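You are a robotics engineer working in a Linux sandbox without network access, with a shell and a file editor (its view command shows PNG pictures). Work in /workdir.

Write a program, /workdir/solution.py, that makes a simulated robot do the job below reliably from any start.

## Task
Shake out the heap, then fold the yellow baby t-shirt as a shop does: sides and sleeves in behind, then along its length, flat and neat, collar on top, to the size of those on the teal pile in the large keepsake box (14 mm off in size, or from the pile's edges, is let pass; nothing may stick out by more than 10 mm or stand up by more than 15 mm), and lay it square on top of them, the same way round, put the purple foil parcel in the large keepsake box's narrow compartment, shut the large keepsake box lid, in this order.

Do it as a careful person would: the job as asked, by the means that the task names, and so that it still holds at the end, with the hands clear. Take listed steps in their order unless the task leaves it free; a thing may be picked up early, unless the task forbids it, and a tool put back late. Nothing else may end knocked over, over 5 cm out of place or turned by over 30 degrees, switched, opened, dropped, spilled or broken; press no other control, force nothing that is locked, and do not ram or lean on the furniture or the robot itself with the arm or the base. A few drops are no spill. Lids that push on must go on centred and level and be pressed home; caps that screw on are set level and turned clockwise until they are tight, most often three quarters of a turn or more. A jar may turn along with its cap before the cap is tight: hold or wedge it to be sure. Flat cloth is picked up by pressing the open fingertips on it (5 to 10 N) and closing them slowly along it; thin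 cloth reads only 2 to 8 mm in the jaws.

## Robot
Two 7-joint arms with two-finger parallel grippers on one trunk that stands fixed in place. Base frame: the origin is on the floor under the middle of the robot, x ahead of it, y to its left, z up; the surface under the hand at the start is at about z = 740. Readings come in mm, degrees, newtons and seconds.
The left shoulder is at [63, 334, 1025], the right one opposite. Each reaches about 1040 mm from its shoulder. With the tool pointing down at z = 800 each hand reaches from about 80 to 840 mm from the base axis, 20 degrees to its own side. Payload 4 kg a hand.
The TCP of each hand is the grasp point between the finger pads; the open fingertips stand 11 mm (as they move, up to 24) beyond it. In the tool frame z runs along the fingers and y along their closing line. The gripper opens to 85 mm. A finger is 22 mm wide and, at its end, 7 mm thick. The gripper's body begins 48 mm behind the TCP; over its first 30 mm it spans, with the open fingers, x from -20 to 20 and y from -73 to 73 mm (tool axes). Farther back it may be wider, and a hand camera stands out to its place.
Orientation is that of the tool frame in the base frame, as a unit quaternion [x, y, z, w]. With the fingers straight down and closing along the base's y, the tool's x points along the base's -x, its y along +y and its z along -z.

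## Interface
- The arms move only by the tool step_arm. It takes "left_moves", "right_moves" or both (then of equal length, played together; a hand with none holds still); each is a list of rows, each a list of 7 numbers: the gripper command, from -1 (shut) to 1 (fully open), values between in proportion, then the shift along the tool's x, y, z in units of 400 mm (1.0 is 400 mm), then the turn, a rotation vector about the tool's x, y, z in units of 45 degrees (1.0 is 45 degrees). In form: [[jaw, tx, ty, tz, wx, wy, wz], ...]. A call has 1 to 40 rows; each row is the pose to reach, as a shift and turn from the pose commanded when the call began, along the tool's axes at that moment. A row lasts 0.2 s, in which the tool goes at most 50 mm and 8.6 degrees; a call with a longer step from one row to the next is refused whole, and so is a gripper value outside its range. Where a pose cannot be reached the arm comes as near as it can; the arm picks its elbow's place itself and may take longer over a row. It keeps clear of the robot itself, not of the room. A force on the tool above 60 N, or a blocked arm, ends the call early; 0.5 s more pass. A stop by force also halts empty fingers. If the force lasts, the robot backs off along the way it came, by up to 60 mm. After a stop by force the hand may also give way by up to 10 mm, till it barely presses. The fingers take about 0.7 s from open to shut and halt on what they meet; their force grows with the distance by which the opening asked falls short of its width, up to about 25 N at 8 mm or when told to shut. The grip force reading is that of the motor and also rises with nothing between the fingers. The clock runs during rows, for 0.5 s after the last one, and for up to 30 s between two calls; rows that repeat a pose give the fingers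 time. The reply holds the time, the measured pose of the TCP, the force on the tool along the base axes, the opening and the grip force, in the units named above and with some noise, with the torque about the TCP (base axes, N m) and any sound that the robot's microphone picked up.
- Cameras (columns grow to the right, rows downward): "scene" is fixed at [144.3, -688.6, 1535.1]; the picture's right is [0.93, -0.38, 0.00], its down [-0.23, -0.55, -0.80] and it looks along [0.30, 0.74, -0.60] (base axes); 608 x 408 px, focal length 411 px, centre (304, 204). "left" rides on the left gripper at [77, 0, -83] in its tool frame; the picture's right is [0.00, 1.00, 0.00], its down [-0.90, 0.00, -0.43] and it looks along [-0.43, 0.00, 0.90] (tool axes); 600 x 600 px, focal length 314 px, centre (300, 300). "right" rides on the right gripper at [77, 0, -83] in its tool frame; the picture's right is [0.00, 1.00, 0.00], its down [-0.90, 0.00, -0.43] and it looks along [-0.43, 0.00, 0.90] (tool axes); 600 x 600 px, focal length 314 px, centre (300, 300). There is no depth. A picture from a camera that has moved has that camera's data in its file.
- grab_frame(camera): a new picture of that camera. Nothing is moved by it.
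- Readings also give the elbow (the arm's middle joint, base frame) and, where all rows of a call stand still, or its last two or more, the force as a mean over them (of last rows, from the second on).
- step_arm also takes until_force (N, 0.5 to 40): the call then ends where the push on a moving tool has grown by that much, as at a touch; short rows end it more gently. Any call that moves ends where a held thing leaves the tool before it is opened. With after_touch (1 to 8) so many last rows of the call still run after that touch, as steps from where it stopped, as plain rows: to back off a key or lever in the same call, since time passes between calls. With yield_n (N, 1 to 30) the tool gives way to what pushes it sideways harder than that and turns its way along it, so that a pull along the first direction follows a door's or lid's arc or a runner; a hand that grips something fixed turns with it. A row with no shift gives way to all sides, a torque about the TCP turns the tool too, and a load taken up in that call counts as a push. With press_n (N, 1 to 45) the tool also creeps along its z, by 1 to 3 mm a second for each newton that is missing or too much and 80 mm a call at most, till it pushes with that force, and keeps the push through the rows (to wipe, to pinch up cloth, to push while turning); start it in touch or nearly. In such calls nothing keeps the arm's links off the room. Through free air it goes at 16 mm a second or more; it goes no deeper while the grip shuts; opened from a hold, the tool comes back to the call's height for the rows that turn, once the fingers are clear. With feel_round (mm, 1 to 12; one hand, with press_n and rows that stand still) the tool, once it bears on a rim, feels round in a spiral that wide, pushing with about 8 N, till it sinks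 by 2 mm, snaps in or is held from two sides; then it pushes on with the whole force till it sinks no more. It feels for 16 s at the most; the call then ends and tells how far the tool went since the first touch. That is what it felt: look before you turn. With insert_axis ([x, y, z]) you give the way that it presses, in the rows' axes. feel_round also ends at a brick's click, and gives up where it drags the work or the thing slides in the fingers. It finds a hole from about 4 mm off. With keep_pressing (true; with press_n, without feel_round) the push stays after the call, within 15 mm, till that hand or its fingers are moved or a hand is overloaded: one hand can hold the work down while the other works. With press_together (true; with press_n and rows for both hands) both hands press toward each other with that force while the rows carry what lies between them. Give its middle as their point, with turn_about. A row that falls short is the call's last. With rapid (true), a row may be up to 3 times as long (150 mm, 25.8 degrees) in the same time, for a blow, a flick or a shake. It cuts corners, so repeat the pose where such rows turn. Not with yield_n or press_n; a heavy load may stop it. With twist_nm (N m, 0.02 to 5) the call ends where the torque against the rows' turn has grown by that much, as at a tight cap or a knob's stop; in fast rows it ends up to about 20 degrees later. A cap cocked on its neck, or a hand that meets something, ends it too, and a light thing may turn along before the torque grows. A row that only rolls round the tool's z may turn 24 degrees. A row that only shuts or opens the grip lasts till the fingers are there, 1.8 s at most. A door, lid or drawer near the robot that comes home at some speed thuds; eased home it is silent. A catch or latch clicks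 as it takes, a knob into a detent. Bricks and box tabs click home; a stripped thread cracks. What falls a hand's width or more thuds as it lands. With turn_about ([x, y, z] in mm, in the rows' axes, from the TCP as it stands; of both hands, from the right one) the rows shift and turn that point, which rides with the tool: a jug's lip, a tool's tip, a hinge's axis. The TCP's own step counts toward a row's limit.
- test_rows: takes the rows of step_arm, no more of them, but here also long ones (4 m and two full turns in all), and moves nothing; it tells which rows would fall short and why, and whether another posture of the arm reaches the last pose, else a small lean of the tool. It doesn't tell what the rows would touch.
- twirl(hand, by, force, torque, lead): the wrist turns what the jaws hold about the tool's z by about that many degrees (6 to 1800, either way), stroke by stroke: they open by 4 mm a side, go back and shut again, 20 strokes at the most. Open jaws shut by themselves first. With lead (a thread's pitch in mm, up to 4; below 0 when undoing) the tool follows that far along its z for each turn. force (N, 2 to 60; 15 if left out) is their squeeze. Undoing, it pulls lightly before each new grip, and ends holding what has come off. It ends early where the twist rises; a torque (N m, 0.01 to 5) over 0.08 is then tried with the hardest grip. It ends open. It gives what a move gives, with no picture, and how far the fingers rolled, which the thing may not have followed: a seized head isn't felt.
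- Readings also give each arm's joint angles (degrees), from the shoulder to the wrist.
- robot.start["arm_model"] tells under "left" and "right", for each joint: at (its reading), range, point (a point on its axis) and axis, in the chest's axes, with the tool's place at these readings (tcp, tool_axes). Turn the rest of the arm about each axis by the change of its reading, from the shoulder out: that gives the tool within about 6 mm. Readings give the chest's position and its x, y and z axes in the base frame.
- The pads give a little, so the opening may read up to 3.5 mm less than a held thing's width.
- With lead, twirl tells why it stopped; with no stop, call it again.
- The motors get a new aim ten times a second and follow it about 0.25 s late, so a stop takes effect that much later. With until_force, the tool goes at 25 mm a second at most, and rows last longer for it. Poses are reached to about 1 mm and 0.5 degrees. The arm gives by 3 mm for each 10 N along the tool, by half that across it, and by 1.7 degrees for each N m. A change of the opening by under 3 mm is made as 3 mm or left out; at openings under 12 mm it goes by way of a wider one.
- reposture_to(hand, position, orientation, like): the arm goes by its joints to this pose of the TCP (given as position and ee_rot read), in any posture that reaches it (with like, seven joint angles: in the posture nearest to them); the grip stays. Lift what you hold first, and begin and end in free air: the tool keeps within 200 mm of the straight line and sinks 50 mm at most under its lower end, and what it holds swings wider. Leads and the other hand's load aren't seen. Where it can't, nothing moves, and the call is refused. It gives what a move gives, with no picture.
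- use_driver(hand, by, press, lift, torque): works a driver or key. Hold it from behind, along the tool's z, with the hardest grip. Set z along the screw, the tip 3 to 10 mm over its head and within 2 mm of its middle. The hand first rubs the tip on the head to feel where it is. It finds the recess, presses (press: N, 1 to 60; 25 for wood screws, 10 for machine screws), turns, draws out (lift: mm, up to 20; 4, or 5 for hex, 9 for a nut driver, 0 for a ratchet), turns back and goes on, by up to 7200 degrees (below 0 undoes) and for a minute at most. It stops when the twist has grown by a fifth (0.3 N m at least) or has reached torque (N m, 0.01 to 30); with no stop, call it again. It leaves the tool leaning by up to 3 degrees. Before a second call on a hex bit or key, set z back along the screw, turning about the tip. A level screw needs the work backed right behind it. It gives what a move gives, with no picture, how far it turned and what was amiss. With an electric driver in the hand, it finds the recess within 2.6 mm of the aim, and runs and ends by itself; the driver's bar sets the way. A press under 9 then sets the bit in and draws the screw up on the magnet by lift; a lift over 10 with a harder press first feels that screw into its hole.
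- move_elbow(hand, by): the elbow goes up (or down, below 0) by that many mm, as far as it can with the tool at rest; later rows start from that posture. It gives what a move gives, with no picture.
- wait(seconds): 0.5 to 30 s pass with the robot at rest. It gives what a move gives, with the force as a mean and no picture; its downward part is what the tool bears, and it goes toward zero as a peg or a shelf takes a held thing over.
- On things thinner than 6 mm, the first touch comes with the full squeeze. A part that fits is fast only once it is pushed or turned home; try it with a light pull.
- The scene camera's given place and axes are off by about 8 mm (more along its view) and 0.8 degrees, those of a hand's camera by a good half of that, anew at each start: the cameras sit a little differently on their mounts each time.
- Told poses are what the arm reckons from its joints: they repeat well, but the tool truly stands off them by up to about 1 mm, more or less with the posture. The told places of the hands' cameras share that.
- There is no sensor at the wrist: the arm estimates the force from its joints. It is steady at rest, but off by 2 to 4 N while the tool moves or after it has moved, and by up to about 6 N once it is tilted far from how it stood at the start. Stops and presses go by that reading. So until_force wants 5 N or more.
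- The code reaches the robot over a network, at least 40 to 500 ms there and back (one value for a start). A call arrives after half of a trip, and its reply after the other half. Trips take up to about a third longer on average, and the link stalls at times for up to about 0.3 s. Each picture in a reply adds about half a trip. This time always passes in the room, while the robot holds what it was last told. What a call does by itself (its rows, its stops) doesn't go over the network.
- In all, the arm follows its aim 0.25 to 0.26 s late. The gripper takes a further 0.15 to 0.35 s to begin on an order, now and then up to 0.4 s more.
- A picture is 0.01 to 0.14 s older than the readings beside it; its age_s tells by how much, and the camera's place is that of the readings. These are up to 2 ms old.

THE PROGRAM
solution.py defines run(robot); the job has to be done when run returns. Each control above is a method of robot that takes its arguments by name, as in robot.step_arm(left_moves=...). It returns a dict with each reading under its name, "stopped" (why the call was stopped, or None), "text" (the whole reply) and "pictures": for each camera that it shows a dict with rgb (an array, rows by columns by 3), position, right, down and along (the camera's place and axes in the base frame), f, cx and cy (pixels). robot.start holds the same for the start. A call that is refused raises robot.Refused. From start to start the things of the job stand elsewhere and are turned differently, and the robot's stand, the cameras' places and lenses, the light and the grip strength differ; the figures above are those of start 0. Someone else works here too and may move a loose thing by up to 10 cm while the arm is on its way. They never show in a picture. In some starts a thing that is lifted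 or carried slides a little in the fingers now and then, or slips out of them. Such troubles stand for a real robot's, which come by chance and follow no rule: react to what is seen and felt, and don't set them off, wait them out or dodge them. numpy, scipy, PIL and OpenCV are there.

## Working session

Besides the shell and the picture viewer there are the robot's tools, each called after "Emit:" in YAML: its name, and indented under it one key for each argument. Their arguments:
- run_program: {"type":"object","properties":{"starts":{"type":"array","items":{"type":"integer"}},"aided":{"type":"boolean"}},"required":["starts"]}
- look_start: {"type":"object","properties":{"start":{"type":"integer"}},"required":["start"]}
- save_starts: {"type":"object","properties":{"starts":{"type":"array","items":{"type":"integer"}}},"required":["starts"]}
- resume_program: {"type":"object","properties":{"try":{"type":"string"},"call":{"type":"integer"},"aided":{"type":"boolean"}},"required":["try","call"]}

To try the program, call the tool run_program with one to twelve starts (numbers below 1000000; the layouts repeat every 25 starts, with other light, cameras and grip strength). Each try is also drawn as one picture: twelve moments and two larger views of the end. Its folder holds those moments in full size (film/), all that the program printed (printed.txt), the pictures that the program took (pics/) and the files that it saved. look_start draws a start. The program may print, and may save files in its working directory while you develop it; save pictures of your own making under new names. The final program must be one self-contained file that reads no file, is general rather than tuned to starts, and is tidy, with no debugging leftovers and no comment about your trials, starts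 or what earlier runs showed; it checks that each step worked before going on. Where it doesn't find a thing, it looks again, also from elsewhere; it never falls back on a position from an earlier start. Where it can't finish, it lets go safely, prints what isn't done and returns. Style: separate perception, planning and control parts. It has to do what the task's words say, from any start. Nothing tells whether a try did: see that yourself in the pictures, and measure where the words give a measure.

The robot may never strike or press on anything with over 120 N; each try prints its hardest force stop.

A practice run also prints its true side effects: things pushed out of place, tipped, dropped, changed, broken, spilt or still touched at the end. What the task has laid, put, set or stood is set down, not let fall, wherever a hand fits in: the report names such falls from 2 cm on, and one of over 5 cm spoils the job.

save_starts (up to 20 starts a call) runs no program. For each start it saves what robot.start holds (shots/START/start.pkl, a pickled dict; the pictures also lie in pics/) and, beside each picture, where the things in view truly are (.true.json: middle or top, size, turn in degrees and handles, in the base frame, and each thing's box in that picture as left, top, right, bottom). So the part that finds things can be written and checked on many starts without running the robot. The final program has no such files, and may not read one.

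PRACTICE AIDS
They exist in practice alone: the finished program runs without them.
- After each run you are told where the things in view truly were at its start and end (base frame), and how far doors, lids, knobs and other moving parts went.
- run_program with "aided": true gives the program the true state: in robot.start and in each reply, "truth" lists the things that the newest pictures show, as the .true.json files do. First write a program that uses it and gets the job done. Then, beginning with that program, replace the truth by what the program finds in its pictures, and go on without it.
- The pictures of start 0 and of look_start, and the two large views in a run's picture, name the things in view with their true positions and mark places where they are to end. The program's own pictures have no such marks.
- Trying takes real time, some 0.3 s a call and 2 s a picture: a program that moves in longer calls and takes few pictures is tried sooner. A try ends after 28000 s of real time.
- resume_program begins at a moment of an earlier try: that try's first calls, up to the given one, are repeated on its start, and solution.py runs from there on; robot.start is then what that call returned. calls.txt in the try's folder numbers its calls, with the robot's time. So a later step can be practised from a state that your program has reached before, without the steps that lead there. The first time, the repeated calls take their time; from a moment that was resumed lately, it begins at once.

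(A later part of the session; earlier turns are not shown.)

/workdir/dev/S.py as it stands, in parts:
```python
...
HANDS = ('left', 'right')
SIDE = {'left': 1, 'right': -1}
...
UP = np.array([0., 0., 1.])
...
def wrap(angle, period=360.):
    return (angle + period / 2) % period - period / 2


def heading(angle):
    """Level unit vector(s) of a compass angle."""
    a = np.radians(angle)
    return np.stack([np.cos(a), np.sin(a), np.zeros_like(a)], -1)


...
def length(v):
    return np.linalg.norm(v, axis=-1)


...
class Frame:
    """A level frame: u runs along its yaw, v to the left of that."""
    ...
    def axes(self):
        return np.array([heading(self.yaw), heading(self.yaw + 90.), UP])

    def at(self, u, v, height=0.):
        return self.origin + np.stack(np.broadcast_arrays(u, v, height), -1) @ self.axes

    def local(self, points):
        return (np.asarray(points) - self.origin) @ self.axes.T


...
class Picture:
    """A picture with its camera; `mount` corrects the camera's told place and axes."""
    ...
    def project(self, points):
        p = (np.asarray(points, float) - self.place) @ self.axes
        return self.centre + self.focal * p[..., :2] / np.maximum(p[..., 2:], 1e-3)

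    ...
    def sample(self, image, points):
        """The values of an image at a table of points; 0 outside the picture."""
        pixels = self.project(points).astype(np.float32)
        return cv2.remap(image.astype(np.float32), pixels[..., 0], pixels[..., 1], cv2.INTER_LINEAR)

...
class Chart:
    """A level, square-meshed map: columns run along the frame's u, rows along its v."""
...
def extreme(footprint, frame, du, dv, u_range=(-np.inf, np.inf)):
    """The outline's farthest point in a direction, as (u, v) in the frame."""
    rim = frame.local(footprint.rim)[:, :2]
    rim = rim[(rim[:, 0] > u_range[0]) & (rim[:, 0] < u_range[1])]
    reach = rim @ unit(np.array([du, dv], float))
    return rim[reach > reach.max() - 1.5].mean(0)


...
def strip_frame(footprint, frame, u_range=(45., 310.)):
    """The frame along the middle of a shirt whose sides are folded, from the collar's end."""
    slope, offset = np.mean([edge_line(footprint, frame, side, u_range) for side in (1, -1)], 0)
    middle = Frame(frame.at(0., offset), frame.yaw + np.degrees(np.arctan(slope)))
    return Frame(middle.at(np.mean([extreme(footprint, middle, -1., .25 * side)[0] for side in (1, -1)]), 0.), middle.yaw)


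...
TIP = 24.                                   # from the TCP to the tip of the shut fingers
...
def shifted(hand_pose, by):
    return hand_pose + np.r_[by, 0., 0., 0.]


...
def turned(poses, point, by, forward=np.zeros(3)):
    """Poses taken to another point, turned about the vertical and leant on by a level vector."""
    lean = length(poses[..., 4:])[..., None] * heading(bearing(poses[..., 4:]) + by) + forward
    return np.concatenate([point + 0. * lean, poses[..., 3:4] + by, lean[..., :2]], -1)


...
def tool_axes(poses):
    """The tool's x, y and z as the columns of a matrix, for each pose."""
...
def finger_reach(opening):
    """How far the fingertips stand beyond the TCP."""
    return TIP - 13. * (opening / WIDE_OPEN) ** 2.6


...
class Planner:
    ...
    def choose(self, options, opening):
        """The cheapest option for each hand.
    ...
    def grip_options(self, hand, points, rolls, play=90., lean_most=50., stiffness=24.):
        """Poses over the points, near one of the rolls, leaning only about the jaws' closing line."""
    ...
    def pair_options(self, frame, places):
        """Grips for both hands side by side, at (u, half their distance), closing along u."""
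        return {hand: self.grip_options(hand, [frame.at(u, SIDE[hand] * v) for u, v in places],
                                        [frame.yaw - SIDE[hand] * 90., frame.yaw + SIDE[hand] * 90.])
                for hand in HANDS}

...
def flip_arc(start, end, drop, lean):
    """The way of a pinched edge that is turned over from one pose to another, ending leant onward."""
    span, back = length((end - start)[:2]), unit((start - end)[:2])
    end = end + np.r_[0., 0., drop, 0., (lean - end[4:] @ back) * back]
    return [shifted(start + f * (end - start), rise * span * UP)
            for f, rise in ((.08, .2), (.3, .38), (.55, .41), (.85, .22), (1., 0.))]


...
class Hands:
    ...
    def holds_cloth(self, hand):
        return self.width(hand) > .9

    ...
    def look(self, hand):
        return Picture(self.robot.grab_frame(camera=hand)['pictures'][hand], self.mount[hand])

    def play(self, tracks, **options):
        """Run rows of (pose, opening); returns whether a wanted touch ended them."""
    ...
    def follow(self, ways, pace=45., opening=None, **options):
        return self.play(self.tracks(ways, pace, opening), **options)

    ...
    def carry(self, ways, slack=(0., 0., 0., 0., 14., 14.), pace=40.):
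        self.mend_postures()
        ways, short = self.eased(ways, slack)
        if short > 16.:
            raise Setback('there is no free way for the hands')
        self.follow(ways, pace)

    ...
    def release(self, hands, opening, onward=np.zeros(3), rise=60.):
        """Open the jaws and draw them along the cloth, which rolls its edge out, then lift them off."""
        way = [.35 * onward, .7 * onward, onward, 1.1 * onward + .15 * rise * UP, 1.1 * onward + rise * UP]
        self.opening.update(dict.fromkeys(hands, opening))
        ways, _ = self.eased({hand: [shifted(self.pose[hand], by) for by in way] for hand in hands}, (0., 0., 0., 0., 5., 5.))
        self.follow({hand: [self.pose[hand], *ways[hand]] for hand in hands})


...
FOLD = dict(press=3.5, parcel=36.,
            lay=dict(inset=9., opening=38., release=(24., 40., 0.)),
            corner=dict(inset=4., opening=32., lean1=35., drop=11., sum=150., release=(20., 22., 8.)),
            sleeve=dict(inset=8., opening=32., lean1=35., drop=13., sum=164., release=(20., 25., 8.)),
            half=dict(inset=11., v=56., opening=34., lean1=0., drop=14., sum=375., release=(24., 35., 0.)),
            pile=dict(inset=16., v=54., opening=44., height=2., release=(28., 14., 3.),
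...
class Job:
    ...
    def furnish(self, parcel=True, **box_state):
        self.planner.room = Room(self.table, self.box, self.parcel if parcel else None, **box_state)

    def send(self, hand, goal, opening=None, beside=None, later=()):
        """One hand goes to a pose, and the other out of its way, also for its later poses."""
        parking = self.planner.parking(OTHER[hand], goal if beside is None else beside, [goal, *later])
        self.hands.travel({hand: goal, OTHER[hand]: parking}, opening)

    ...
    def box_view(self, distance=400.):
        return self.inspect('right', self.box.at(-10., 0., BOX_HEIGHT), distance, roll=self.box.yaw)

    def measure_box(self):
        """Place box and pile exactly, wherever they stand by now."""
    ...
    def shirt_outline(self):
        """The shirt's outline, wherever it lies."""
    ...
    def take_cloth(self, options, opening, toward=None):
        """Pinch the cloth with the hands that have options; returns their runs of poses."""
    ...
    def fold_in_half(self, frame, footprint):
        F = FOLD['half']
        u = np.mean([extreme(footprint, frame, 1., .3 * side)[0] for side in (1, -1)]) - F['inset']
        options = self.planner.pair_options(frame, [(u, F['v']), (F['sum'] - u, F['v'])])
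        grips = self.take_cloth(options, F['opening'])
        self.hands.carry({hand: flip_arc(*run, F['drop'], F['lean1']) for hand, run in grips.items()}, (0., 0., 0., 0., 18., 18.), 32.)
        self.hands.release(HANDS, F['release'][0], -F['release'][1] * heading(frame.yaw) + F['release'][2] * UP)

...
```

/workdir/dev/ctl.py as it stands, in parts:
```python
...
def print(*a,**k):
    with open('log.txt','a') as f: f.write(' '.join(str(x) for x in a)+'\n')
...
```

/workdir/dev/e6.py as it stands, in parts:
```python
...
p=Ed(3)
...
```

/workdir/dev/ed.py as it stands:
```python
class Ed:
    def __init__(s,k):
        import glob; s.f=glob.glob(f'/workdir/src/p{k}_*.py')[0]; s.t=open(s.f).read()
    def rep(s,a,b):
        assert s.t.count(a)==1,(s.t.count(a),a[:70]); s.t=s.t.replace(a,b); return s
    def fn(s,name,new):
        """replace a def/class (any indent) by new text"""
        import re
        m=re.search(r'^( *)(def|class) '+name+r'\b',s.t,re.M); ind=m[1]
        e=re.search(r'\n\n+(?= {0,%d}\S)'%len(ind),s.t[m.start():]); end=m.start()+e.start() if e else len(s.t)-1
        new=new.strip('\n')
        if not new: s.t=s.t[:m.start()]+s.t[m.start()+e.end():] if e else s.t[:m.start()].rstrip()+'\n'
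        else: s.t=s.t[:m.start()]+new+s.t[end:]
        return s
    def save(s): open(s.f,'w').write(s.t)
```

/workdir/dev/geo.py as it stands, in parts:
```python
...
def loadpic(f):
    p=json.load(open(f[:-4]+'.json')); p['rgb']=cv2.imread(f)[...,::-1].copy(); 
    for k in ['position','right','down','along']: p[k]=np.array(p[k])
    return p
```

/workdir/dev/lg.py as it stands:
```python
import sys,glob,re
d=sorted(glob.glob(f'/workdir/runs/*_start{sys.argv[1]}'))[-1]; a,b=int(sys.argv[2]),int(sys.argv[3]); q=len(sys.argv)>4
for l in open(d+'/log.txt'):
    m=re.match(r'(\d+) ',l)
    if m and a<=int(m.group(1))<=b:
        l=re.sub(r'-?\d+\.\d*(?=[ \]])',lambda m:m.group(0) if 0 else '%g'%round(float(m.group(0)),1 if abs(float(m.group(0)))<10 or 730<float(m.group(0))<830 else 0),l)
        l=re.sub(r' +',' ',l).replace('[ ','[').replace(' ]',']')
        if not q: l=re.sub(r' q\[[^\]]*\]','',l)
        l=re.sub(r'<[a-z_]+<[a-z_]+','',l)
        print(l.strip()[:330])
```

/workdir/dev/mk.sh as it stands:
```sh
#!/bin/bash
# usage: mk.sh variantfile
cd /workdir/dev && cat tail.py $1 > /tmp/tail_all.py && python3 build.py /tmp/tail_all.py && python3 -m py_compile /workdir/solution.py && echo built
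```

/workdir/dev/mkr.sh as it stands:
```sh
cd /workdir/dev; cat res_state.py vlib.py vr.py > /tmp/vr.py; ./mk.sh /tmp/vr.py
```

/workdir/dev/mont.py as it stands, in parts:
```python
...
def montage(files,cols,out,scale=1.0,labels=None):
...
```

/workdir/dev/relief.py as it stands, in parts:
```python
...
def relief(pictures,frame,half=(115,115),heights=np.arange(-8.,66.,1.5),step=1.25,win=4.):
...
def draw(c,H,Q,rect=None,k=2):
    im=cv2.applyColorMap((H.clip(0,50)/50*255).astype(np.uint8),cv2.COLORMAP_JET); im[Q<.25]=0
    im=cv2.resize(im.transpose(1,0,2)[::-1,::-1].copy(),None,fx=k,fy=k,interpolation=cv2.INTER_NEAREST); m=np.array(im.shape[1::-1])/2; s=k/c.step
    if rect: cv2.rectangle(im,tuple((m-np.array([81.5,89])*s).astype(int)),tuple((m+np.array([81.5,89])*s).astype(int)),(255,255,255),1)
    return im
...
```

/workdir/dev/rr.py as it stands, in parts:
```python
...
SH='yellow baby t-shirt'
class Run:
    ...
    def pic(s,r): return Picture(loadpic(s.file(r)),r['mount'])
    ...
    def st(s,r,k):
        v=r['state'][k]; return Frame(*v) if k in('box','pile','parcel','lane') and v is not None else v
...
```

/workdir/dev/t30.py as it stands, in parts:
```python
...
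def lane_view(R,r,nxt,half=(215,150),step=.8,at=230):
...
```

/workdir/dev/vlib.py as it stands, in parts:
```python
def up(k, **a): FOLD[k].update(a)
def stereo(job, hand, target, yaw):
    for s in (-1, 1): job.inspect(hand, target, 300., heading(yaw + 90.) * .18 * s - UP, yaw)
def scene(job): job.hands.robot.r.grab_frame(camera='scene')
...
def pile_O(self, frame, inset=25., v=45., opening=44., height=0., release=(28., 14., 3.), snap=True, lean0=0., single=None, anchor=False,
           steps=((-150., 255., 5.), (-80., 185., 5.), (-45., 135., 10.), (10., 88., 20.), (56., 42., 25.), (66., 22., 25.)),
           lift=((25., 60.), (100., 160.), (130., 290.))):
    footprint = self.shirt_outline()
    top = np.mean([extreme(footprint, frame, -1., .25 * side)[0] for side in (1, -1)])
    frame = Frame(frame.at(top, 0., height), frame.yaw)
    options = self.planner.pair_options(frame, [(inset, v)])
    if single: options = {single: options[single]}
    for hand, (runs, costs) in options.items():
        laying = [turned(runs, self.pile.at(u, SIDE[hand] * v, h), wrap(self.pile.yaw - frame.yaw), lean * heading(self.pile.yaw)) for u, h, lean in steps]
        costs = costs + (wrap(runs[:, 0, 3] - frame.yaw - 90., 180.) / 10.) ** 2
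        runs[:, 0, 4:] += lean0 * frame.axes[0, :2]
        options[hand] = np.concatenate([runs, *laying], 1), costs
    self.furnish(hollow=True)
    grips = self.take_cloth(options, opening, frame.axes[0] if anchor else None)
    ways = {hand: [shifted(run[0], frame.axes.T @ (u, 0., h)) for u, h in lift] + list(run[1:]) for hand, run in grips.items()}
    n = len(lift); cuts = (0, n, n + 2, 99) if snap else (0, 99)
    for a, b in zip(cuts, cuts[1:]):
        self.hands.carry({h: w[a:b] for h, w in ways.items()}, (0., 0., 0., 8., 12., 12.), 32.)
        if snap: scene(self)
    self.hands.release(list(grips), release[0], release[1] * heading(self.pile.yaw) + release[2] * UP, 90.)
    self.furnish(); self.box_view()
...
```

View /workdir/view/a.png

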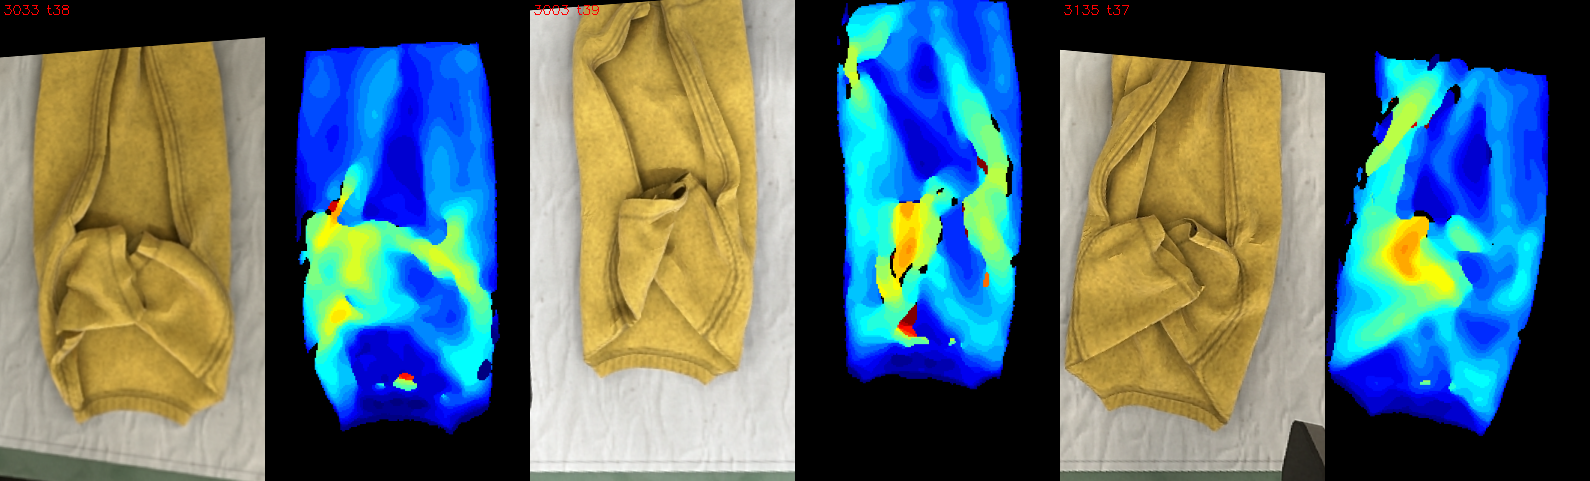

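```bash
cd /workdir/dev; cat >> vlib.py <<'EOF'
def stroke(job, frame, way, opening=36., roll=90., hand='left'):
    options = {hand: job.planner.grip_options(hand, [frame.at(*p) for p in way], [frame.yaw + roll, frame.yaw + roll + 180.], 20., 20.)}
    run = job.planner.choose(options, opening)[0][hand]
    job.send(hand, shifted(run[0], 25. * UP), opening)
    job.hands.follow({hand: [*run, shifted(run[-1], 50. * UP)]}, 12.)
def pats(job, frame, spots, opening=44., roll=0., hand='left', low=3.):
    options = {hand: job.planner.grip_options(hand, [frame.at(*p) for p in spots], [frame.yaw + roll, frame.yaw + roll + 180.], 45., 20.)}
    run = job.planner.choose(options, opening)[0][hand]
    job.send(hand, shifted(run[0], 55. * UP), opening)
    job.hands.follow({hand: [shifted(p, h * UP) for p in run for h in (48., 14., low, low, 48.)]}, 25.)
def lane_stereo(job, frame, u): stereo(job, 'left', frame.at(u, 0.), frame.yaw)
EOF
cat > vr.py <<'EOF'
def resumed(job):
    fp = job.shirt_outline(); frame = strip_frame(fp, Frame(job.lane.at(55., 0.), job.lane.yaw))
    for s in (-1, 1): stroke(job, frame, [(155., s * 86., 36.), (155., s * 70., 8.), (155., s * 42., 6.)])
    lane_stereo(job, frame, 160.)
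    pats(job, frame, [(70., 30.), (70., -30.), (105., 0.), (135., 25.), (135., -25.)])
    lane_stereo(job, frame, 160.)
    fp = job.shirt_outline(); frame = strip_frame(fp, frame)
    up('half', sum=420., v=48., lean1=25., drop=20., release=(22., 32., 0.))
    job.fold_in_half(frame, fp); job.measure_box()
    pile_O(job, frame, inset=58., opening=54., anchor=True, height=4., lean0=4., release=(24., 50., 0.), snap=False,
           steps=((-140., 225., 5.), (-92., 155., 5.), (-78., 112., 10.), (-28., 72., 20.), (18., 36., 25.), (28., 18., 25.)))
    stereo(job, 'right', job.pile.at(0., 0., 20.), job.pile.yaw)
EOF
./mkr.sh; cat > t34.py <<'EOF'
"""all stereo pairs of a run + last lane look"""
from relief import *
from t30 import lane_view
def panels(R,which=None):
    ims=[];labs=[]
    rs=[r for r in R.rec if not any(k in r['where'] for k in('box_view','shirt_outline','survey','measure_parcel','move_parcel','catch_other_cuff','stow_parcel','shut_lid'))]
    for k,(a,b) in enumerate(zip(rs[::2],rs[1::2])):
        T=a['truth'].get(SH); 
        if not T or (which and a['cam'] not in which): continue
        if a['cam']=='right' and T['top_z']>790:
            F=R.st(a,'pile'); half=(140,105); rect=True; print(R.n,'corners',F.local(np.array(T['corners']))[:,:2].round().astype(int).tolist(),'hem',F.local(np.array(T['own_corners'][:2]))[:,:2].round().astype(int).tolist(),'neck',F.local(np.array(T['neck'])).round())
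        else: L=R.st(a,'lane'); F=Frame(L.at(190,L.local(np.array(T['centre']))[1]),L.yaw); half=(140,105); rect=False
        c,H,Q=relief([R.pic(a),R.pic(b)],F,half)
        c2=Chart(Frame(F.origin+14*UP,F.yaw),*half,.8); p=R.pic(a)
        im=p.sample(p.rgb,c2.points).clip(0,255).astype(np.uint8)[...,::-1].transpose(1,0,2)[::-1,::-1].copy(); m=np.array(im.shape[1::-1])/2
        if rect: cv2.rectangle(im,tuple((m-np.array([81.5,89])/.8).astype(int)),tuple((m+np.array([81.5,89])/.8).astype(int)),(255,0,0),1)
        ims+=[im,cv2.resize(draw(c,H,Q),im.shape[1::-1])]; labs+=['%d t%d'%(R.n,T['top_z']-F.origin[2]),'']
    return ims,labs
if __name__=='__main__':
    R=Run(int(sys.argv[1])); ims,labs=panels(R)
    r=[r for r in R.rec if 'shirt_outline' in r['where']]
    if r: r=r[-1]; ims.append(lane_view(R,r,9999,(140,105),.8,150)); labs.append('t%d'%(r['truth'][SH]['top_z']-740))
    montage(ims,min(4,len(ims)),'/workdir/view/a.png',1,labs)
EOF
```

```text
built
```

Emit:
resume_program:
  try: "012_start3033"
  call: 84
  aided: true

```text
start 3033: the program ran to its end; ended at 338 s after 42 calls; force stops 0; side effects: none; picture: runs/019_start3033/film.png
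truly, at the start (base frame, mm): yellow baby t-shirt middle [477.0, -741.0, 772.0], its own corners (two of the hem, then the upper outer ends) [[439.0, -686.0, 742.0], [455.0, -725.0, 742.0], [430.0, -822.0, 745.0], [568.0, -700.0, 741.0]], the middle of its top edge [525.0, -818.0, 749.0], 24% lying open; purple foil parcel middle [462.0, 224.0, 758.0], turned 38.0 degrees; large keepsake box's narrow compartment top [543.0, -525.0, 782.0], turned -76.0 degrees; large keepsake box lid middle [670.0, -388.0, 942.0], turned to 102.0 degrees (shut 0.0, open 102.0); folded teal t-shirt middle [507.0, -397.0, 774.0], turned -75.0 degrees; large keepsake box middle [518.0, -427.0, 782.0], turned -76.0 degrees
truly, at the end (base frame, mm): yellow baby t-shirt middle [489.0, -415.0, 803.0], its own corners (two of the hem, then the upper outer ends) [[520.0, -374.0, 802.0], [542.0, -407.0, 794.0], [493.0, -385.0, 814.0], [505.0, -415.0, 796.0]], the middle of its top edge [568.0, -376.0, 788.0], 26% lying open; purple foil parcel middle [462.0, 224.0, 758.0], turned 38.0 degrees; large keepsake box's narrow compartment top [543.0, -525.0, 782.0], turned -76.0 degrees; large keepsake box lid middle [670.0, -388.0, 942.0], turned to 102.0 degrees (shut 0.0, open 102.0); folded teal t-shirt middle [507.0, -397.0, 774.0], turned -75.0 degrees; large keepsake box middle [518.0, -427.0, 782.0], turned -76.0 degrees; folded teal t-shirt middle [512.0, -390.0, 754.0], turned -76.0 degrees
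truly, parts that move: large keepsake box lid turns from 0 (shut) to 102 (open) degrees: 102 at the start, 102 to 102 on the way, 102 at the end
```

```bash
cd /workdir/dev; python3 t34.py 3033; python3 lg.py 3033 1 60 | grep -v "send\|PIC\|move" | cut -c1-200
```

```text
3033 corners [[-72, 59], [-72, -105], [71, -63], [59, 62]] hem [[18, 17], [31, -20]] neck [64.  3.  3.]
4 [243|19] step 14 l[476 -92 797.7 99 0 -0.2] F[0.4 0 -1.7] w36 el57 g0.2
6 [248|34] step 14 l[462 -8.9 797.5 99 0 -0.2] F[1.7 -1.7 -0.6] w36 el62 g0
12 [264|79] step 40 l[453 -79 789 9.5 0.2 -0.2] F[-0.8 -1.2 0.8] w44 el5 g0.1
19 [276|95] take_cloth<fold_in_half step 15 l[643 26 800.9 100 0.8 -5.1] F[-0.1 -0.9 0.7] w34 el47 g0.1 r[657 -68 797.6 -80 -1.2 4.6] F[-1.1 0.6 1] w34 el85 g0.1
21 [286|147] take_cloth<fold_in_half step 10 l[643 23 744.4 100 0.8 -5.3] F[-3.5 -1.7 11] w6.5 el47 g5.3 r[658 -67 744.4 -80 -0.7 4.6] F[-5.2 -0.2 13] w3.1 el30 g11
22 [290|172] fold_in_half step 14 l[389 -18 760.6 100 24 -0.8] F[0.8 -1.9 2.1] w2.9 el127 g36 r[402 -114 758.3 -80 23 8.2] F[-1.6 1.7 0.8] w2.9 el4 g11
23 [293|189] fold_in_half step 7 l[354 -23 821 100 20 0.1] F[-1.1 -1 -0.1] w22 el129 g0.1 r[369 -120 818.7 -80 21 6.6] F[-2.3 0.1 1.1] w22 el47 g0
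29 [308|208] take_cloth<pile_O step 14 l[364 -25 805.5 -80 8.3 -24] F[-1.5 -1.5 1.2] w54 el71 g0.1 r[376 -116 802.3 -80 1 15] F[-0.8 0.9 -0.8] w54 el65 g0.1
31 [313|254] take_cloth<pile_O step 19 l[362 -26 750.9 -81 8.3 -24] F[-5.4 -3.5 12] w6.7 el82 g12 r[375 -115 748.4 -80 1 16] F[-6.8 0.9 16] w4.1 el54 g36
33 [324|354] pile_O step 36 l[522 -346 805 -76 30 -18] F[-0.6 -0.4 1.5] w4.8 el73 g4 r[543 -434 802.6 -75 20 20] F[-5.1 1.5 2.1] w4.1 el103 g36
34 [327|381] pile_O step 7 l[575 -331 893 -76 30 -18] F[0 -0.7 0.8] w24 el76 g0 r[597 -420 892 -75 20 20] F[-1.8 2 -0.5] w24 el99 g0.1
```

View /workdir/view/a.png

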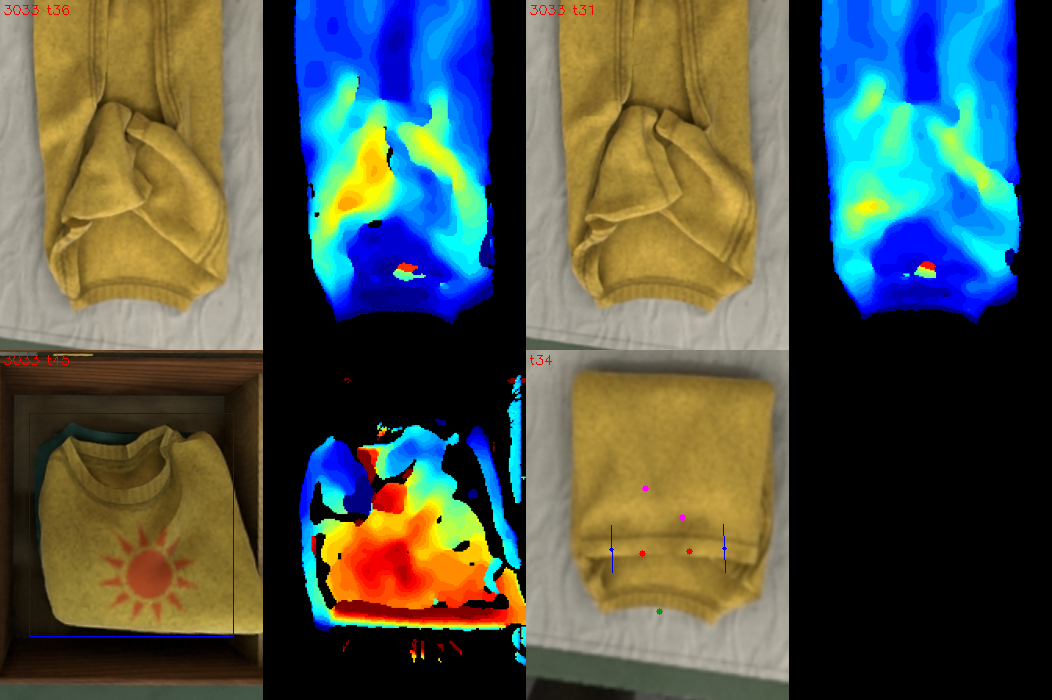

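```bash
cd /workdir/dev; sed -n 100,104p ../runs/019_start3033/calls.txt | tr '\n' ';'; cat > vr.py <<'EOF'
def resumed(job):
    fp = job.shirt_outline(); frame = strip_frame(fp, Frame(job.lane.at(55., 0.), job.lane.yaw))
    up('half', sum=397., v=48., lean1=25., drop=18., release=(22., 32., 0.))
    job.fold_in_half(frame, fp); job.measure_box()
    pile_O(job, frame, inset=42., opening=39., anchor=True, height=4., lean0=5., release=(24., 38., 0.), snap=True,
           steps=((-150., 225., 5.), (-135., 178., 5.), (-55., 132., 12.), (8., 76., 20.), (40., 34., 25.), (48., 17., 25.)))
    stereo(job, 'right', job.pile.at(0., 0., 20.), job.pile.yaw)
EOF
sed -i 's/cuts = (0, n, n + 2, 99)/cuts = (0, n + 2, n + 3, n + 4, 99)/' vlib.py; ./mkr.sh
```

```text
100 268.4 s grab_frame;101 271.0 s step_arm;102 271.2 s grab_frame;103 275.5 s step_arm;104 277.3 s move_elbow;built
```

Emit:
resume_program:
  try: "019_start3033"
  call: 102
  aided: true

```text
start 3033: the program ran to its end; ended at 351 s after 34 calls; force stops 0; side effects: none; picture: runs/020_start3033/film.png
truly, at the start (base frame, mm): yellow baby t-shirt middle [477.0, -741.0, 772.0], its own corners (two of the hem, then the upper outer ends) [[439.0, -686.0, 742.0], [455.0, -725.0, 742.0], [430.0, -822.0, 745.0], [568.0, -700.0, 741.0]], the middle of its top edge [525.0, -818.0, 749.0], 24% lying open; purple foil parcel middle [462.0, 224.0, 758.0], turned 38.0 degrees; large keepsake box's narrow compartment top [543.0, -525.0, 782.0], turned -76.0 degrees; large keepsake box lid middle [670.0, -388.0, 942.0], turned to 102.0 degrees (shut 0.0, open 102.0); folded teal t-shirt middle [507.0, -397.0, 774.0], turned -75.0 degrees; large keepsake box middle [518.0, -427.0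, 782.0], turned -76.0 degrees
truly, at the end (base frame, mm): yellow baby t-shirt middle [456.0, -364.0, 808.0], its own corners (two of the hem, then the upper outer ends) [[390.0, -274.0, 759.0], [430.0, -271.0, 823.0], [511.0, -355.0, 785.0], [399.0, -333.0, 818.0]], the middle of its top edge [577.0, -357.0, 795.0], 32% lying open; purple foil parcel middle [462.0, 224.0, 758.0], turned 38.0 degrees; large keepsake box's narrow compartment top [543.0, -525.0, 782.0], turned -76.0 degrees; large keepsake box lid middle [670.0, -388.0, 942.0], turned to 102.0 degrees (shut 0.0, open 102.0); folded teal t-shirt middle [507.0, -397.0, 774.0], turned -75.0 degrees; large keepsake box middle [518.0, -427.0, 782.0], turned -76.0 degrees; folded teal t-shirt middle [512.0, -390.0, 754.0], turned -76.0 degrees
truly, parts that move: large keepsake box lid turns from 0 (shut) to 102 (open) degrees: 102 at the start, 102 to 102 on the way, 102 at the end
```

```bash
cd /workdir/dev; cat >> t34.py <<'EOF'
    fs=sorted(glob.glob(R.dir+'/pics/*_scene.png')); P=R.st(R.rec[-1],'pile')
    for k,f in enumerate(fs):
        p=Picture(loadpic(f)); c=p.project(P.at(-40,0,80)).astype(int); im=cv2.copyMakeBorder(cv2.imread(f),90,90,90,90,0)
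        ims.append(cv2.resize(im[c[1]:c[1]+180,c[0]+22:c[0]+157],(263,350),interpolation=cv2.INTER_CUBIC)); labs.append(str(k))
    montage(ims,min(4,len(ims)),'/workdir/view/a.png',1,labs)
EOF
python3 t34.py 3033; python3 lg.py 3033 1 60 | grep -v "send\|PIC\|move" | cut -c1-200 | tail -8
```

```text
3033 corners [[-146, 83], [54, -65], [84, -20], [-100, 150]] hem [[-83, 146], [-43, 139]] neck [78. 19. 10.]
14 [315|133] take_cloth<pile_O step 15 l[351 -28 750.7 -81 9.2 -24] F[-1.8 -2.4 10] w0 el65 g28 r[366 -116 747.5 -80 2.4 16] F[-4.5 2.2 8.2] w4.8 el32 g5.8
15 [320|154] take_cloth<pile_O step 6 l[351 -27 786.6 -80 9.2 -24] F[-0.5 -2.9 -0.8] w39 el65 g0.1 r[368 -116 784.4 -80 2.4 16] F[-1.6 1.3 -0.8] w40 el61 g0.1
16 [323|173] take_cloth<pile_O step 14 l[350 -29 748.9 -81 9.5 -24] F[-4.4 -1.6 9.1] w2.9 el62 g12 r[367 -116 745.4 -80 2.4 16] F[-5.8 1.9 7.2] w4.8 el49 g6.5
17 [329|204] pile_O step 27 l[362 -385 964 -76 11 -23] F[-2.1 -1.4 1.2] w2.4 el48 g11 r[388 -473 963 -76 1 16] F[-1.6 1.6 -1.1] w4.8 el96 g5.8
19 [333|221] pile_O step 3 l[439 -367 919 -76 18 -22] F[-0.6 -2 1.8] w2.4 el43 g11 r[464 -453 917 -76 7.8 18] F[-3 1.5 -1.1] w4.8 el84 g5
21 [336|239] pile_O step 3 l[500 -350 862 -76 25 -20] F[-1.5 -2 0.9] w2.4 el32 g11 r[525 -438 861 -76 15 19] F[-3.2 1.7 0.7] w4.8 el70 g5.3
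23 [338|259] pile_O step 3 l[539 -341 802.9 -76 30 -18] F[-0.6 -1 1.5] w2.4 el16 g11 r[564 -427 802.7 -76 20 21] F[-3.5 2.2 -0.9] w4.8 el61 g5.8
24 [342|278] pile_O step 7 l[579 -330 893 -76 30 -18] F[0.1 -0.2 2.8] w24 el25 g0 r[604 -417 892 -76 21 21] F[-3.9 1.9 -0.5] w24 el62 g0
```

View /workdir/view/a.png

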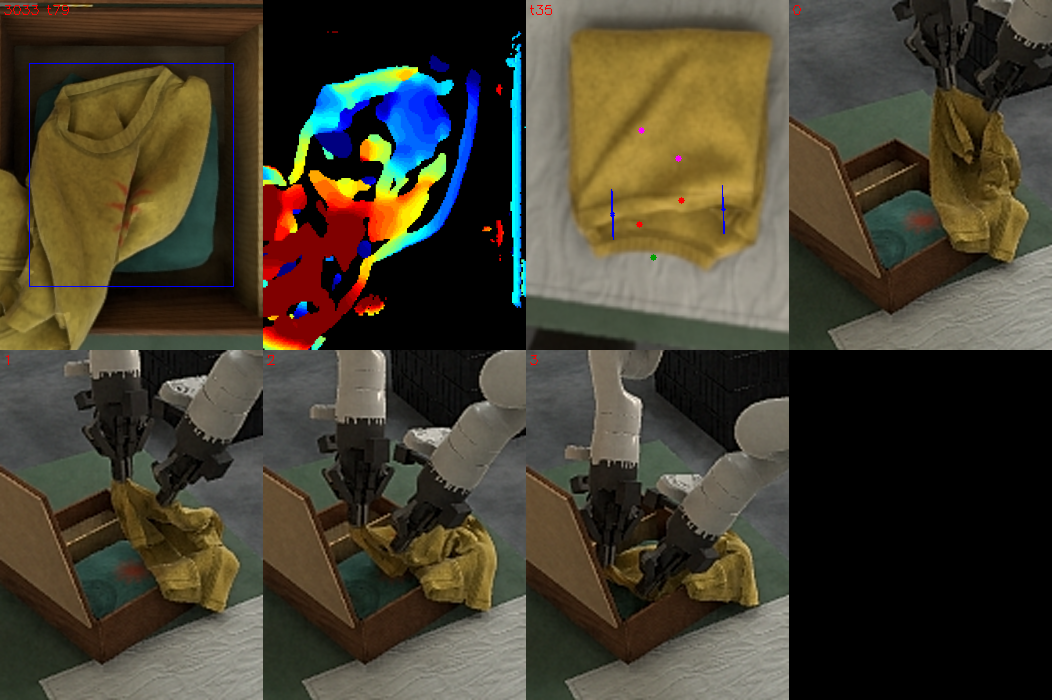

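```bash
cd /workdir/dev; cat > /tmp/e.py <<'EOF'
import sys; sys.path.insert(0,'/workdir/dev')
from ed import Ed
e=Ed(3)
e.fn('pinch','''
    def pinch(self, goals, opening=40., press=3.5):
        """From just above the goals, press the open fingertips on the cloth and shut them along it."""
        tracks = self.tracks({hand: [pressing(goal, opening, press - 26.)] for hand, goal in goals.items()}, 40., opening)
        for hand, goal in goals.items():
            tracks[hand] += [(pressing(goal, opening, press - above), opening) for above in (14., 7., 3., 0., 0.)]
            tracks[hand] += [(pressing(goal, width, press), width) for width in (.68 * opening, 14., 0.)]
        self.play(tracks)
        return all(self.holds_cloth(hand) for hand in goals)

    def gather(self, goals, toward, opening, press):
        """Pin the held edge at the goals with one finger, while the other reaches out and draws in what lies below."""
        widths = (0., *np.arange(14., opening, 6.), opening, opening, *np.arange(opening - 4., 11., -4.), 0., 0.)
        tracks = self.tracks({hand: [pressing(goal, 0., press - 14.)] for hand, goal in goals.items()}, 30.)
        for hand, goal in goals.items():
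            closing = tool_axes(goal)[:, 1]
            closing *= np.sign(closing @ toward)
            tracks[hand] += [(pressing(goal, 0., press - above), 0.) for above in (7., 3.)]
            tracks[hand] += [(pressing(shifted(goal, closing * width / 2), width, press), width) for width in widths]
        self.play(tracks)
        return all(self.holds_cloth(hand) for hand in goals)
''')
e.save()
e=Ed(2)
e.rep('''def row_count(''','''def pressing(goal, opening, depth):
    """The pose at which the lowest corner of the fingertips is that far below the goal's tip."""
    corner = 11. * np.sin(np.radians(length(goal[4:])))
    return shifted(goal, tool_axes(goal)[:, 2] * (TIP - finger_reach(opening)) + (corner - depth) * UP)


def row_count(''')
e.save()
e=Ed(4)
e.rep("def take_cloth(self, options, opening, toward=None):","def take_cloth(self, options, opening):")
e.rep("opening, FOLD['press'] + deeper, toward):","opening, FOLD['press'] + deeper):")
e.save()
EOF
python3 /tmp/e.py
cat >> vlib.py <<'EOF'
def fold_M(self, frame, footprint, v=50., inset=8., opening=34., bite=48., reach=38., press=-.5, lean0=5., release=(24., 42., 0.), snap=True,
           steps=((-150., 225., 5.), (-135., 172., 5.), (-58., 128., 12.), (3., 74., 20.), (34., 34., 25.), (42., 17., 25.))):
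    u = np.mean([extreme(footprint, frame, 1., .3 * side)[0] for side in (1, -1)]) - inset
    options = self.planner.pair_options(frame, [(u, v), (bite, v)])
    for hand, (runs, costs) in options.items():
        laying = [turned(runs[:, :1], self.pile.at(a, SIDE[hand] * v, h), wrap(self.pile.yaw - frame.yaw), lean * heading(self.pile.yaw)) for a, h, lean in steps]
        costs = costs + (wrap(runs[:, 0, 3] - frame.yaw - 90., 180.) / 10.) ** 2
        runs[:, 1, 4:] += lean0 * frame.axes[0, :2]
        options[hand] = np.concatenate([runs, *laying], 1), costs
    self.furnish(hollow=True)
    grips = self.take_cloth(options, opening)
    arcs = {hand: flip_arc(run[0], run[1], 28., 0.) for hand, run in grips.items()}
    self.hands.carry(arcs, (0., 0., 0., 0., 12., 12.), 32.)
    self.hands.gather({hand: run[1] for hand, run in grips.items()}, -frame.axes[0], reach, press)
    self.hands.carry({hand: [shifted(run[1], frame.axes.T @ (a, 0., h)) for a, h in ((15., 45.), (62., 95.))] for hand, run in grips.items()}, (0., 0., 0., 8., 12., 12.), 32.)
    for h in HANDS: self.hands.look(h)
    ways = {hand: [shifted(run[1], frame.axes.T @ (a, 0., h)) for a, h in ((110., 160.), (110., 280.))] + list(run[2:]) for hand, run in grips.items()}
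    cuts = (0, 4, 5, 6, 99) if snap else (0, 99)
    for a, b in zip(cuts, cuts[1:]):
        self.hands.carry({h: w[a:b] for h, w in ways.items()}, (0., 0., 0., 8., 12., 12.), 32.)
        if snap: scene(self)
    self.hands.release(HANDS, release[0], release[1] * heading(self.pile.yaw) + release[2] * UP, 90.)
    self.furnish(); self.box_view()
EOF
cat > vr.py <<'EOF'
def resumed(job):
    fp = job.shirt_outline(); frame = strip_frame(fp, Frame(job.lane.at(55., 0.), job.lane.yaw))
    fold_M(job, frame, fp)
    stereo(job, 'right', job.pile.at(0., 0., 20.), job.pile.yaw)
EOF
sed -i "s/'stow_parcel','shut_lid'))\]/'stow_parcel','shut_lid')) and 'inspect' in r['where']]/; s/if r: r=r\[-1\]; ims/if r and 0: r=r[-1]; ims/" t34.py
cat >> t34.py <<'EOF'
    for r in R.rec:
        if 'inspect' not in r['where']: ims.append(cv2.resize(cv2.imread(r['file'])[:500,112:488],(263,350))); labs.append(r['cam'])
    montage(ims,min(4,len(ims)),'/workdir/view/a.png',1,labs)
EOF
./mkr.sh
```

```text
built
```

Emit:
resume_program:
  try: "019_start3033"
  call: 102
  aided: true

```text
start 3033: the program ran to its end; ended at 326 s after 29 calls; force stops 0; side effects: none; picture: runs/021_start3033/film.png
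truly, at the start (base frame, mm): yellow baby t-shirt middle [477.0, -741.0, 772.0], its own corners (two of the hem, then the upper outer ends) [[439.0, -686.0, 742.0], [455.0, -725.0, 742.0], [430.0, -822.0, 745.0], [568.0, -700.0, 741.0]], the middle of its top edge [525.0, -818.0, 749.0], 24% lying open; purple foil parcel middle [462.0, 224.0, 758.0], turned 38.0 degrees; large keepsake box's narrow compartment top [543.0, -525.0, 782.0], turned -76.0 degrees; large keepsake box lid middle [670.0, -388.0, 942.0], turned to 102.0 degrees (shut 0.0, open 102.0); folded teal t-shirt middle [507.0, -397.0, 774.0], turned -75.0 degrees; large keepsake box middle [518.0, -427.0, 782.0], turned -76.0 degrees
truly, at the end (base frame, mm): yellow baby t-shirt middle [460.0, -388.0, 802.0], its own corners (two of the hem, then the upper outer ends) [[564.0, -369.0, 806.0], [554.0, -397.0, 801.0], [448.0, -386.0, 796.0], [452.0, -406.0, 789.0]], the middle of its top edge [482.0, -326.0, 812.0], 27% lying open; purple foil parcel middle [462.0, 224.0, 758.0], turned 38.0 degrees; large keepsake box's narrow compartment top [543.0, -525.0, 782.0], turned -76.0 degrees; large keepsake box lid middle [670.0, -388.0, 942.0], turned to 102.0 degrees (shut 0.0, open 102.0); folded teal t-shirt middle [507.0, -397.0, 774.0], turned -75.0 degrees; large keepsake box middle [518.0, -427.0, 782.0], turned -76.0 degrees
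truly, parts that move: large keepsake box lid turns from 0 (shut) to 102 (open) degrees: 102 at the start, 102 to 102 on the way, 102 at the end
```

```bash
cd /workdir/dev; python3 t34.py 3033; python3 lg.py 3033 1 60 | grep -v "send\|PIC\|move" | cut -c1-200 | tail -11
```

```text
3033 corners [[-83, 96], [-105, -58], [55, -70], [71, 66]] hem [[63, 11], [46, -14]] neck [-6. 73. 27.]
3 [279|9] take_cloth<fold_M step 16 l[645 28 800.8 -80 4.5 -25] F[-2.5 -0.9 1.2] w34 el80 g0 r[662 -70 801.3 -80 -1.8 9.8] F[-1.4 1.6 -1.8] w34 el80 g0.1
6 [286|34] take_cloth<fold_M step 9 l[645 26 747.4 -80 4.4 -25] F[-2.7 -1.4 7.5] w2.4 el53 g36 r[663 -69 745.2 -80 -1.4 10] F[-3.3 0.2 8.2] w1.7 el35 g36
7 [290|60] fold_M step 16 l[355 -21 769.4 -80 4.3 -25] F[0.7 -2.9 1.6] w2.4 el94 g36 r[373 -121 769 -80 -1.7 9.5] F[-0.6 1.3 0] w1.7 el20 g36
8 [294|94] fold_M step 18 l[354 -23 750.3 -80 9.4 -24] F[-4.3 -2 9.5] w4.3 el90 g7 r[372 -121 746.7 -80 3.4 11] F[-4.3 2.3 6.3] w1.7 el9 g36
10 [299|126] fold_M step 5 l[417 -11 836 -80 9.2 -24] F[1.1 0.2 1.2] w3.6 el120 g4.5 r[434 -110 835 -80 3.2 11] F[-2.4 0.9 -1.2] w1.7 el33 g35
14 [308|224] fold_M step 22 l[360 -380 959 -76 11 -23] F[-1.3 -1.8 1] w3.6 el37 g3.9 r[387 -478 956 -76 2.5 11] F[-0.6 1 -0.2] w1.7 el60 g36
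15 [309|251] fold_M step 3 l[435 -361 914 -76 18 -21] F[-0.2 -0.5 -0.1] w3.6 el30 g4 r[462 -459 912 -76 9.3 13] F[-0.6 1.1 -0.6] w1.7 el71 g36
17 [312|297] fold_M step 3 l[494 -346 860 -76 25 -19] F[-1.1 -1.5 1.1] w3.6 el17 g4.2 r[521 -444 859 -76 17 14] F[-2.3 0.7 -1.1] w1.7 el69 g36
18 [314|345] fold_M step 3 l[532 -337 803.1 -76 30 -19] F[-0.8 -2.5 0.4] w4.1 el3 g4.3 r[559 -434 802.3 -76 22 16] F[-1.8 1.4 -0.9] w1.7 el62 g36
19 [318|391] fold_M step 7 l[576 -326 893 -76 30 -18] F[-1.3 0.6 1.9] w24 el13 g0 r[604 -422 891 -76 22 16] F[-2.4 1.4 -0.6] w24 el68 g0.1
```

View /workdir/view/a.png

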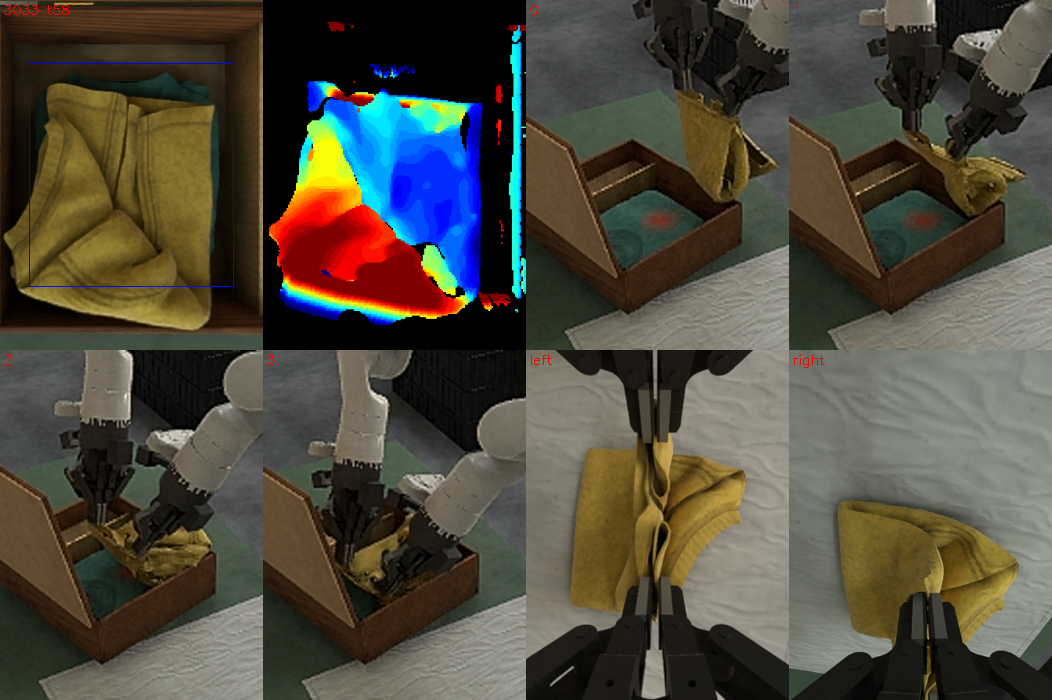

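```bash
cd /workdir/dev; cat > /tmp/e.py <<'EOF'
import sys; sys.path.insert(0,'/workdir/dev')
from ed import Ed
e=Ed(3)
e.fn('gather','''
    def gather(self, goals, toward, opening, press):
        """Pin the held edge at the goals with one finger, while the other reaches out and draws in what lies below."""
        strokes = [(0., 9.), (0., 6.), *((width, 6.) for width in np.linspace(14., opening, 4)), (opening, 6.),
                   (opening, 3.), (opening, 0.), (opening, 0.), *((width, 0.) for width in np.arange(opening - 4., 11., -4.)), (0., 0.)]
        tracks = self.tracks({hand: [pressing(goal, 0., press - 16.)] for hand, goal in goals.items()}, 30.)
        for hand, goal in goals.items():
            closing = tool_axes(goal)[:, 1]
            closing *= np.sign(closing @ toward)
            tracks[hand] += [(pressing(shifted(goal, closing * width / 2), width, press - above), width) for width, above in strokes]
            tracks[hand] += tracks[hand][-1:]
        self.play(tracks)
        return all(self.holds_cloth(hand) for hand in goals)
''')
e.save()
EOF
python3 /tmp/e.py; sed -i 's/fold_M(job, frame, fp)/fold_M(job, frame, fp, press=3., lean0=7., reach=40.)/' vr.py; ./mkr.sh
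```

```text
built
```

Emit:
resume_program:
  try: "019_start3033"
  call: 102
  aided: true

```text
start 3033: the program ran to its end; ended at 325 s after 30 calls; force stops 0; side effects: none; picture: runs/022_start3033/film.png
truly, at the start (base frame, mm): yellow baby t-shirt middle [477.0, -741.0, 772.0], its own corners (two of the hem, then the upper outer ends) [[439.0, -686.0, 742.0], [455.0, -725.0, 742.0], [430.0, -822.0, 745.0], [568.0, -700.0, 741.0]], the middle of its top edge [525.0, -818.0, 749.0], 24% lying open; purple foil parcel middle [462.0, 224.0, 758.0], turned 38.0 degrees; large keepsake box's narrow compartment top [543.0, -525.0, 782.0], turned -76.0 degrees; large keepsake box lid middle [670.0, -388.0, 942.0], turned to 102.0 degrees (shut 0.0, open 102.0); folded teal t-shirt middle [507.0, -397.0, 774.0], turned -75.0 degrees; large keepsake box middle [518.0, -427.0, 782.0], turned -76.0 degrees
truly, at the end (base frame, mm): yellow baby t-shirt middle [492.0, -392.0, 797.0], its own corners (two of the hem, then the upper outer ends) [[576.0, -367.0, 796.0], [571.0, -388.0, 798.0], [478.0, -370.0, 800.0], [470.0, -403.0, 790.0]], the middle of its top edge [577.0, -367.0, 800.0], 27% lying open; purple foil parcel middle [462.0, 224.0, 758.0], turned 38.0 degrees; large keepsake box's narrow compartment top [543.0, -525.0, 782.0], turned -76.0 degrees; large keepsake box lid middle [670.0, -388.0, 942.0], turned to 102.0 degrees (shut 0.0, open 102.0); folded teal t-shirt middle [507.0, -397.0, 774.0], turned -75.0 degrees; large keepsake box middle [518.0, -427.0, 782.0], turned -76.0 degrees
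truly, parts that move: large keepsake box lid turns from 0 (shut) to 102 (open) degrees: 102 at the start, 102 to 102 on the way, 102 at the end
```

```bash
cd /workdir/dev; python3 t34.py 3033; python3 lg.py 3033 1 60 | grep -v "send\|PIC\|move" | cut -c1-200 | tail -10 | head -5
```

```text
3033 corners [[-72, 87], [-84, -72], [74, -65], [82, 67]] hem [[75, 10], [65, -9]] neck [76. 10. 15.]
3 [279|9] take_cloth<fold_M step 16 l[645 28 801.1 -80 4.2 -25] F[-3 -1 2.2] w34 el79 g0 r[662 -69 800.4 -80 -1.8 9.8] F[-1.3 1.6 -1.3] w34 el81 g0.1
6 [286|58] take_cloth<fold_M step 9 l[645 27 747.3 -80 4.6 -25] F[-2.1 -1.6 8.4] w2.4 el61 g36 r[664 -69 745 -80 -1.2 9.8] F[-2.9 0.8 7.1] w1.9 el32 g36
7 [290|102] fold_M step 16 l[355 -21 768.6 -80 4.2 -25] F[0.4 -1.6 1.1] w2.4 el97 g36 r[374 -121 768.1 -80 -1.8 9.6] F[-2.4 0.9 -0.7] w1.7 el14 g36
8 [296|143] fold_M step 20 l[355 -24 749.5 -80 11 -24] F[-3.8 -2 15] w3.6 el90 g36 r[371 -120 746.2 -80 5.4 11] F[-6.8 0.1 16] w4.3 el19 g12
10 [300|170] fold_M step 5 l[416 -11 836 -80 11 -24] F[-1 -3.1 1.1] w3.6 el86 g36 r[434 -110 835 -80 5.1 11] F[-2.1 1.3 -0.8] w3.6 el37 g9.2
```

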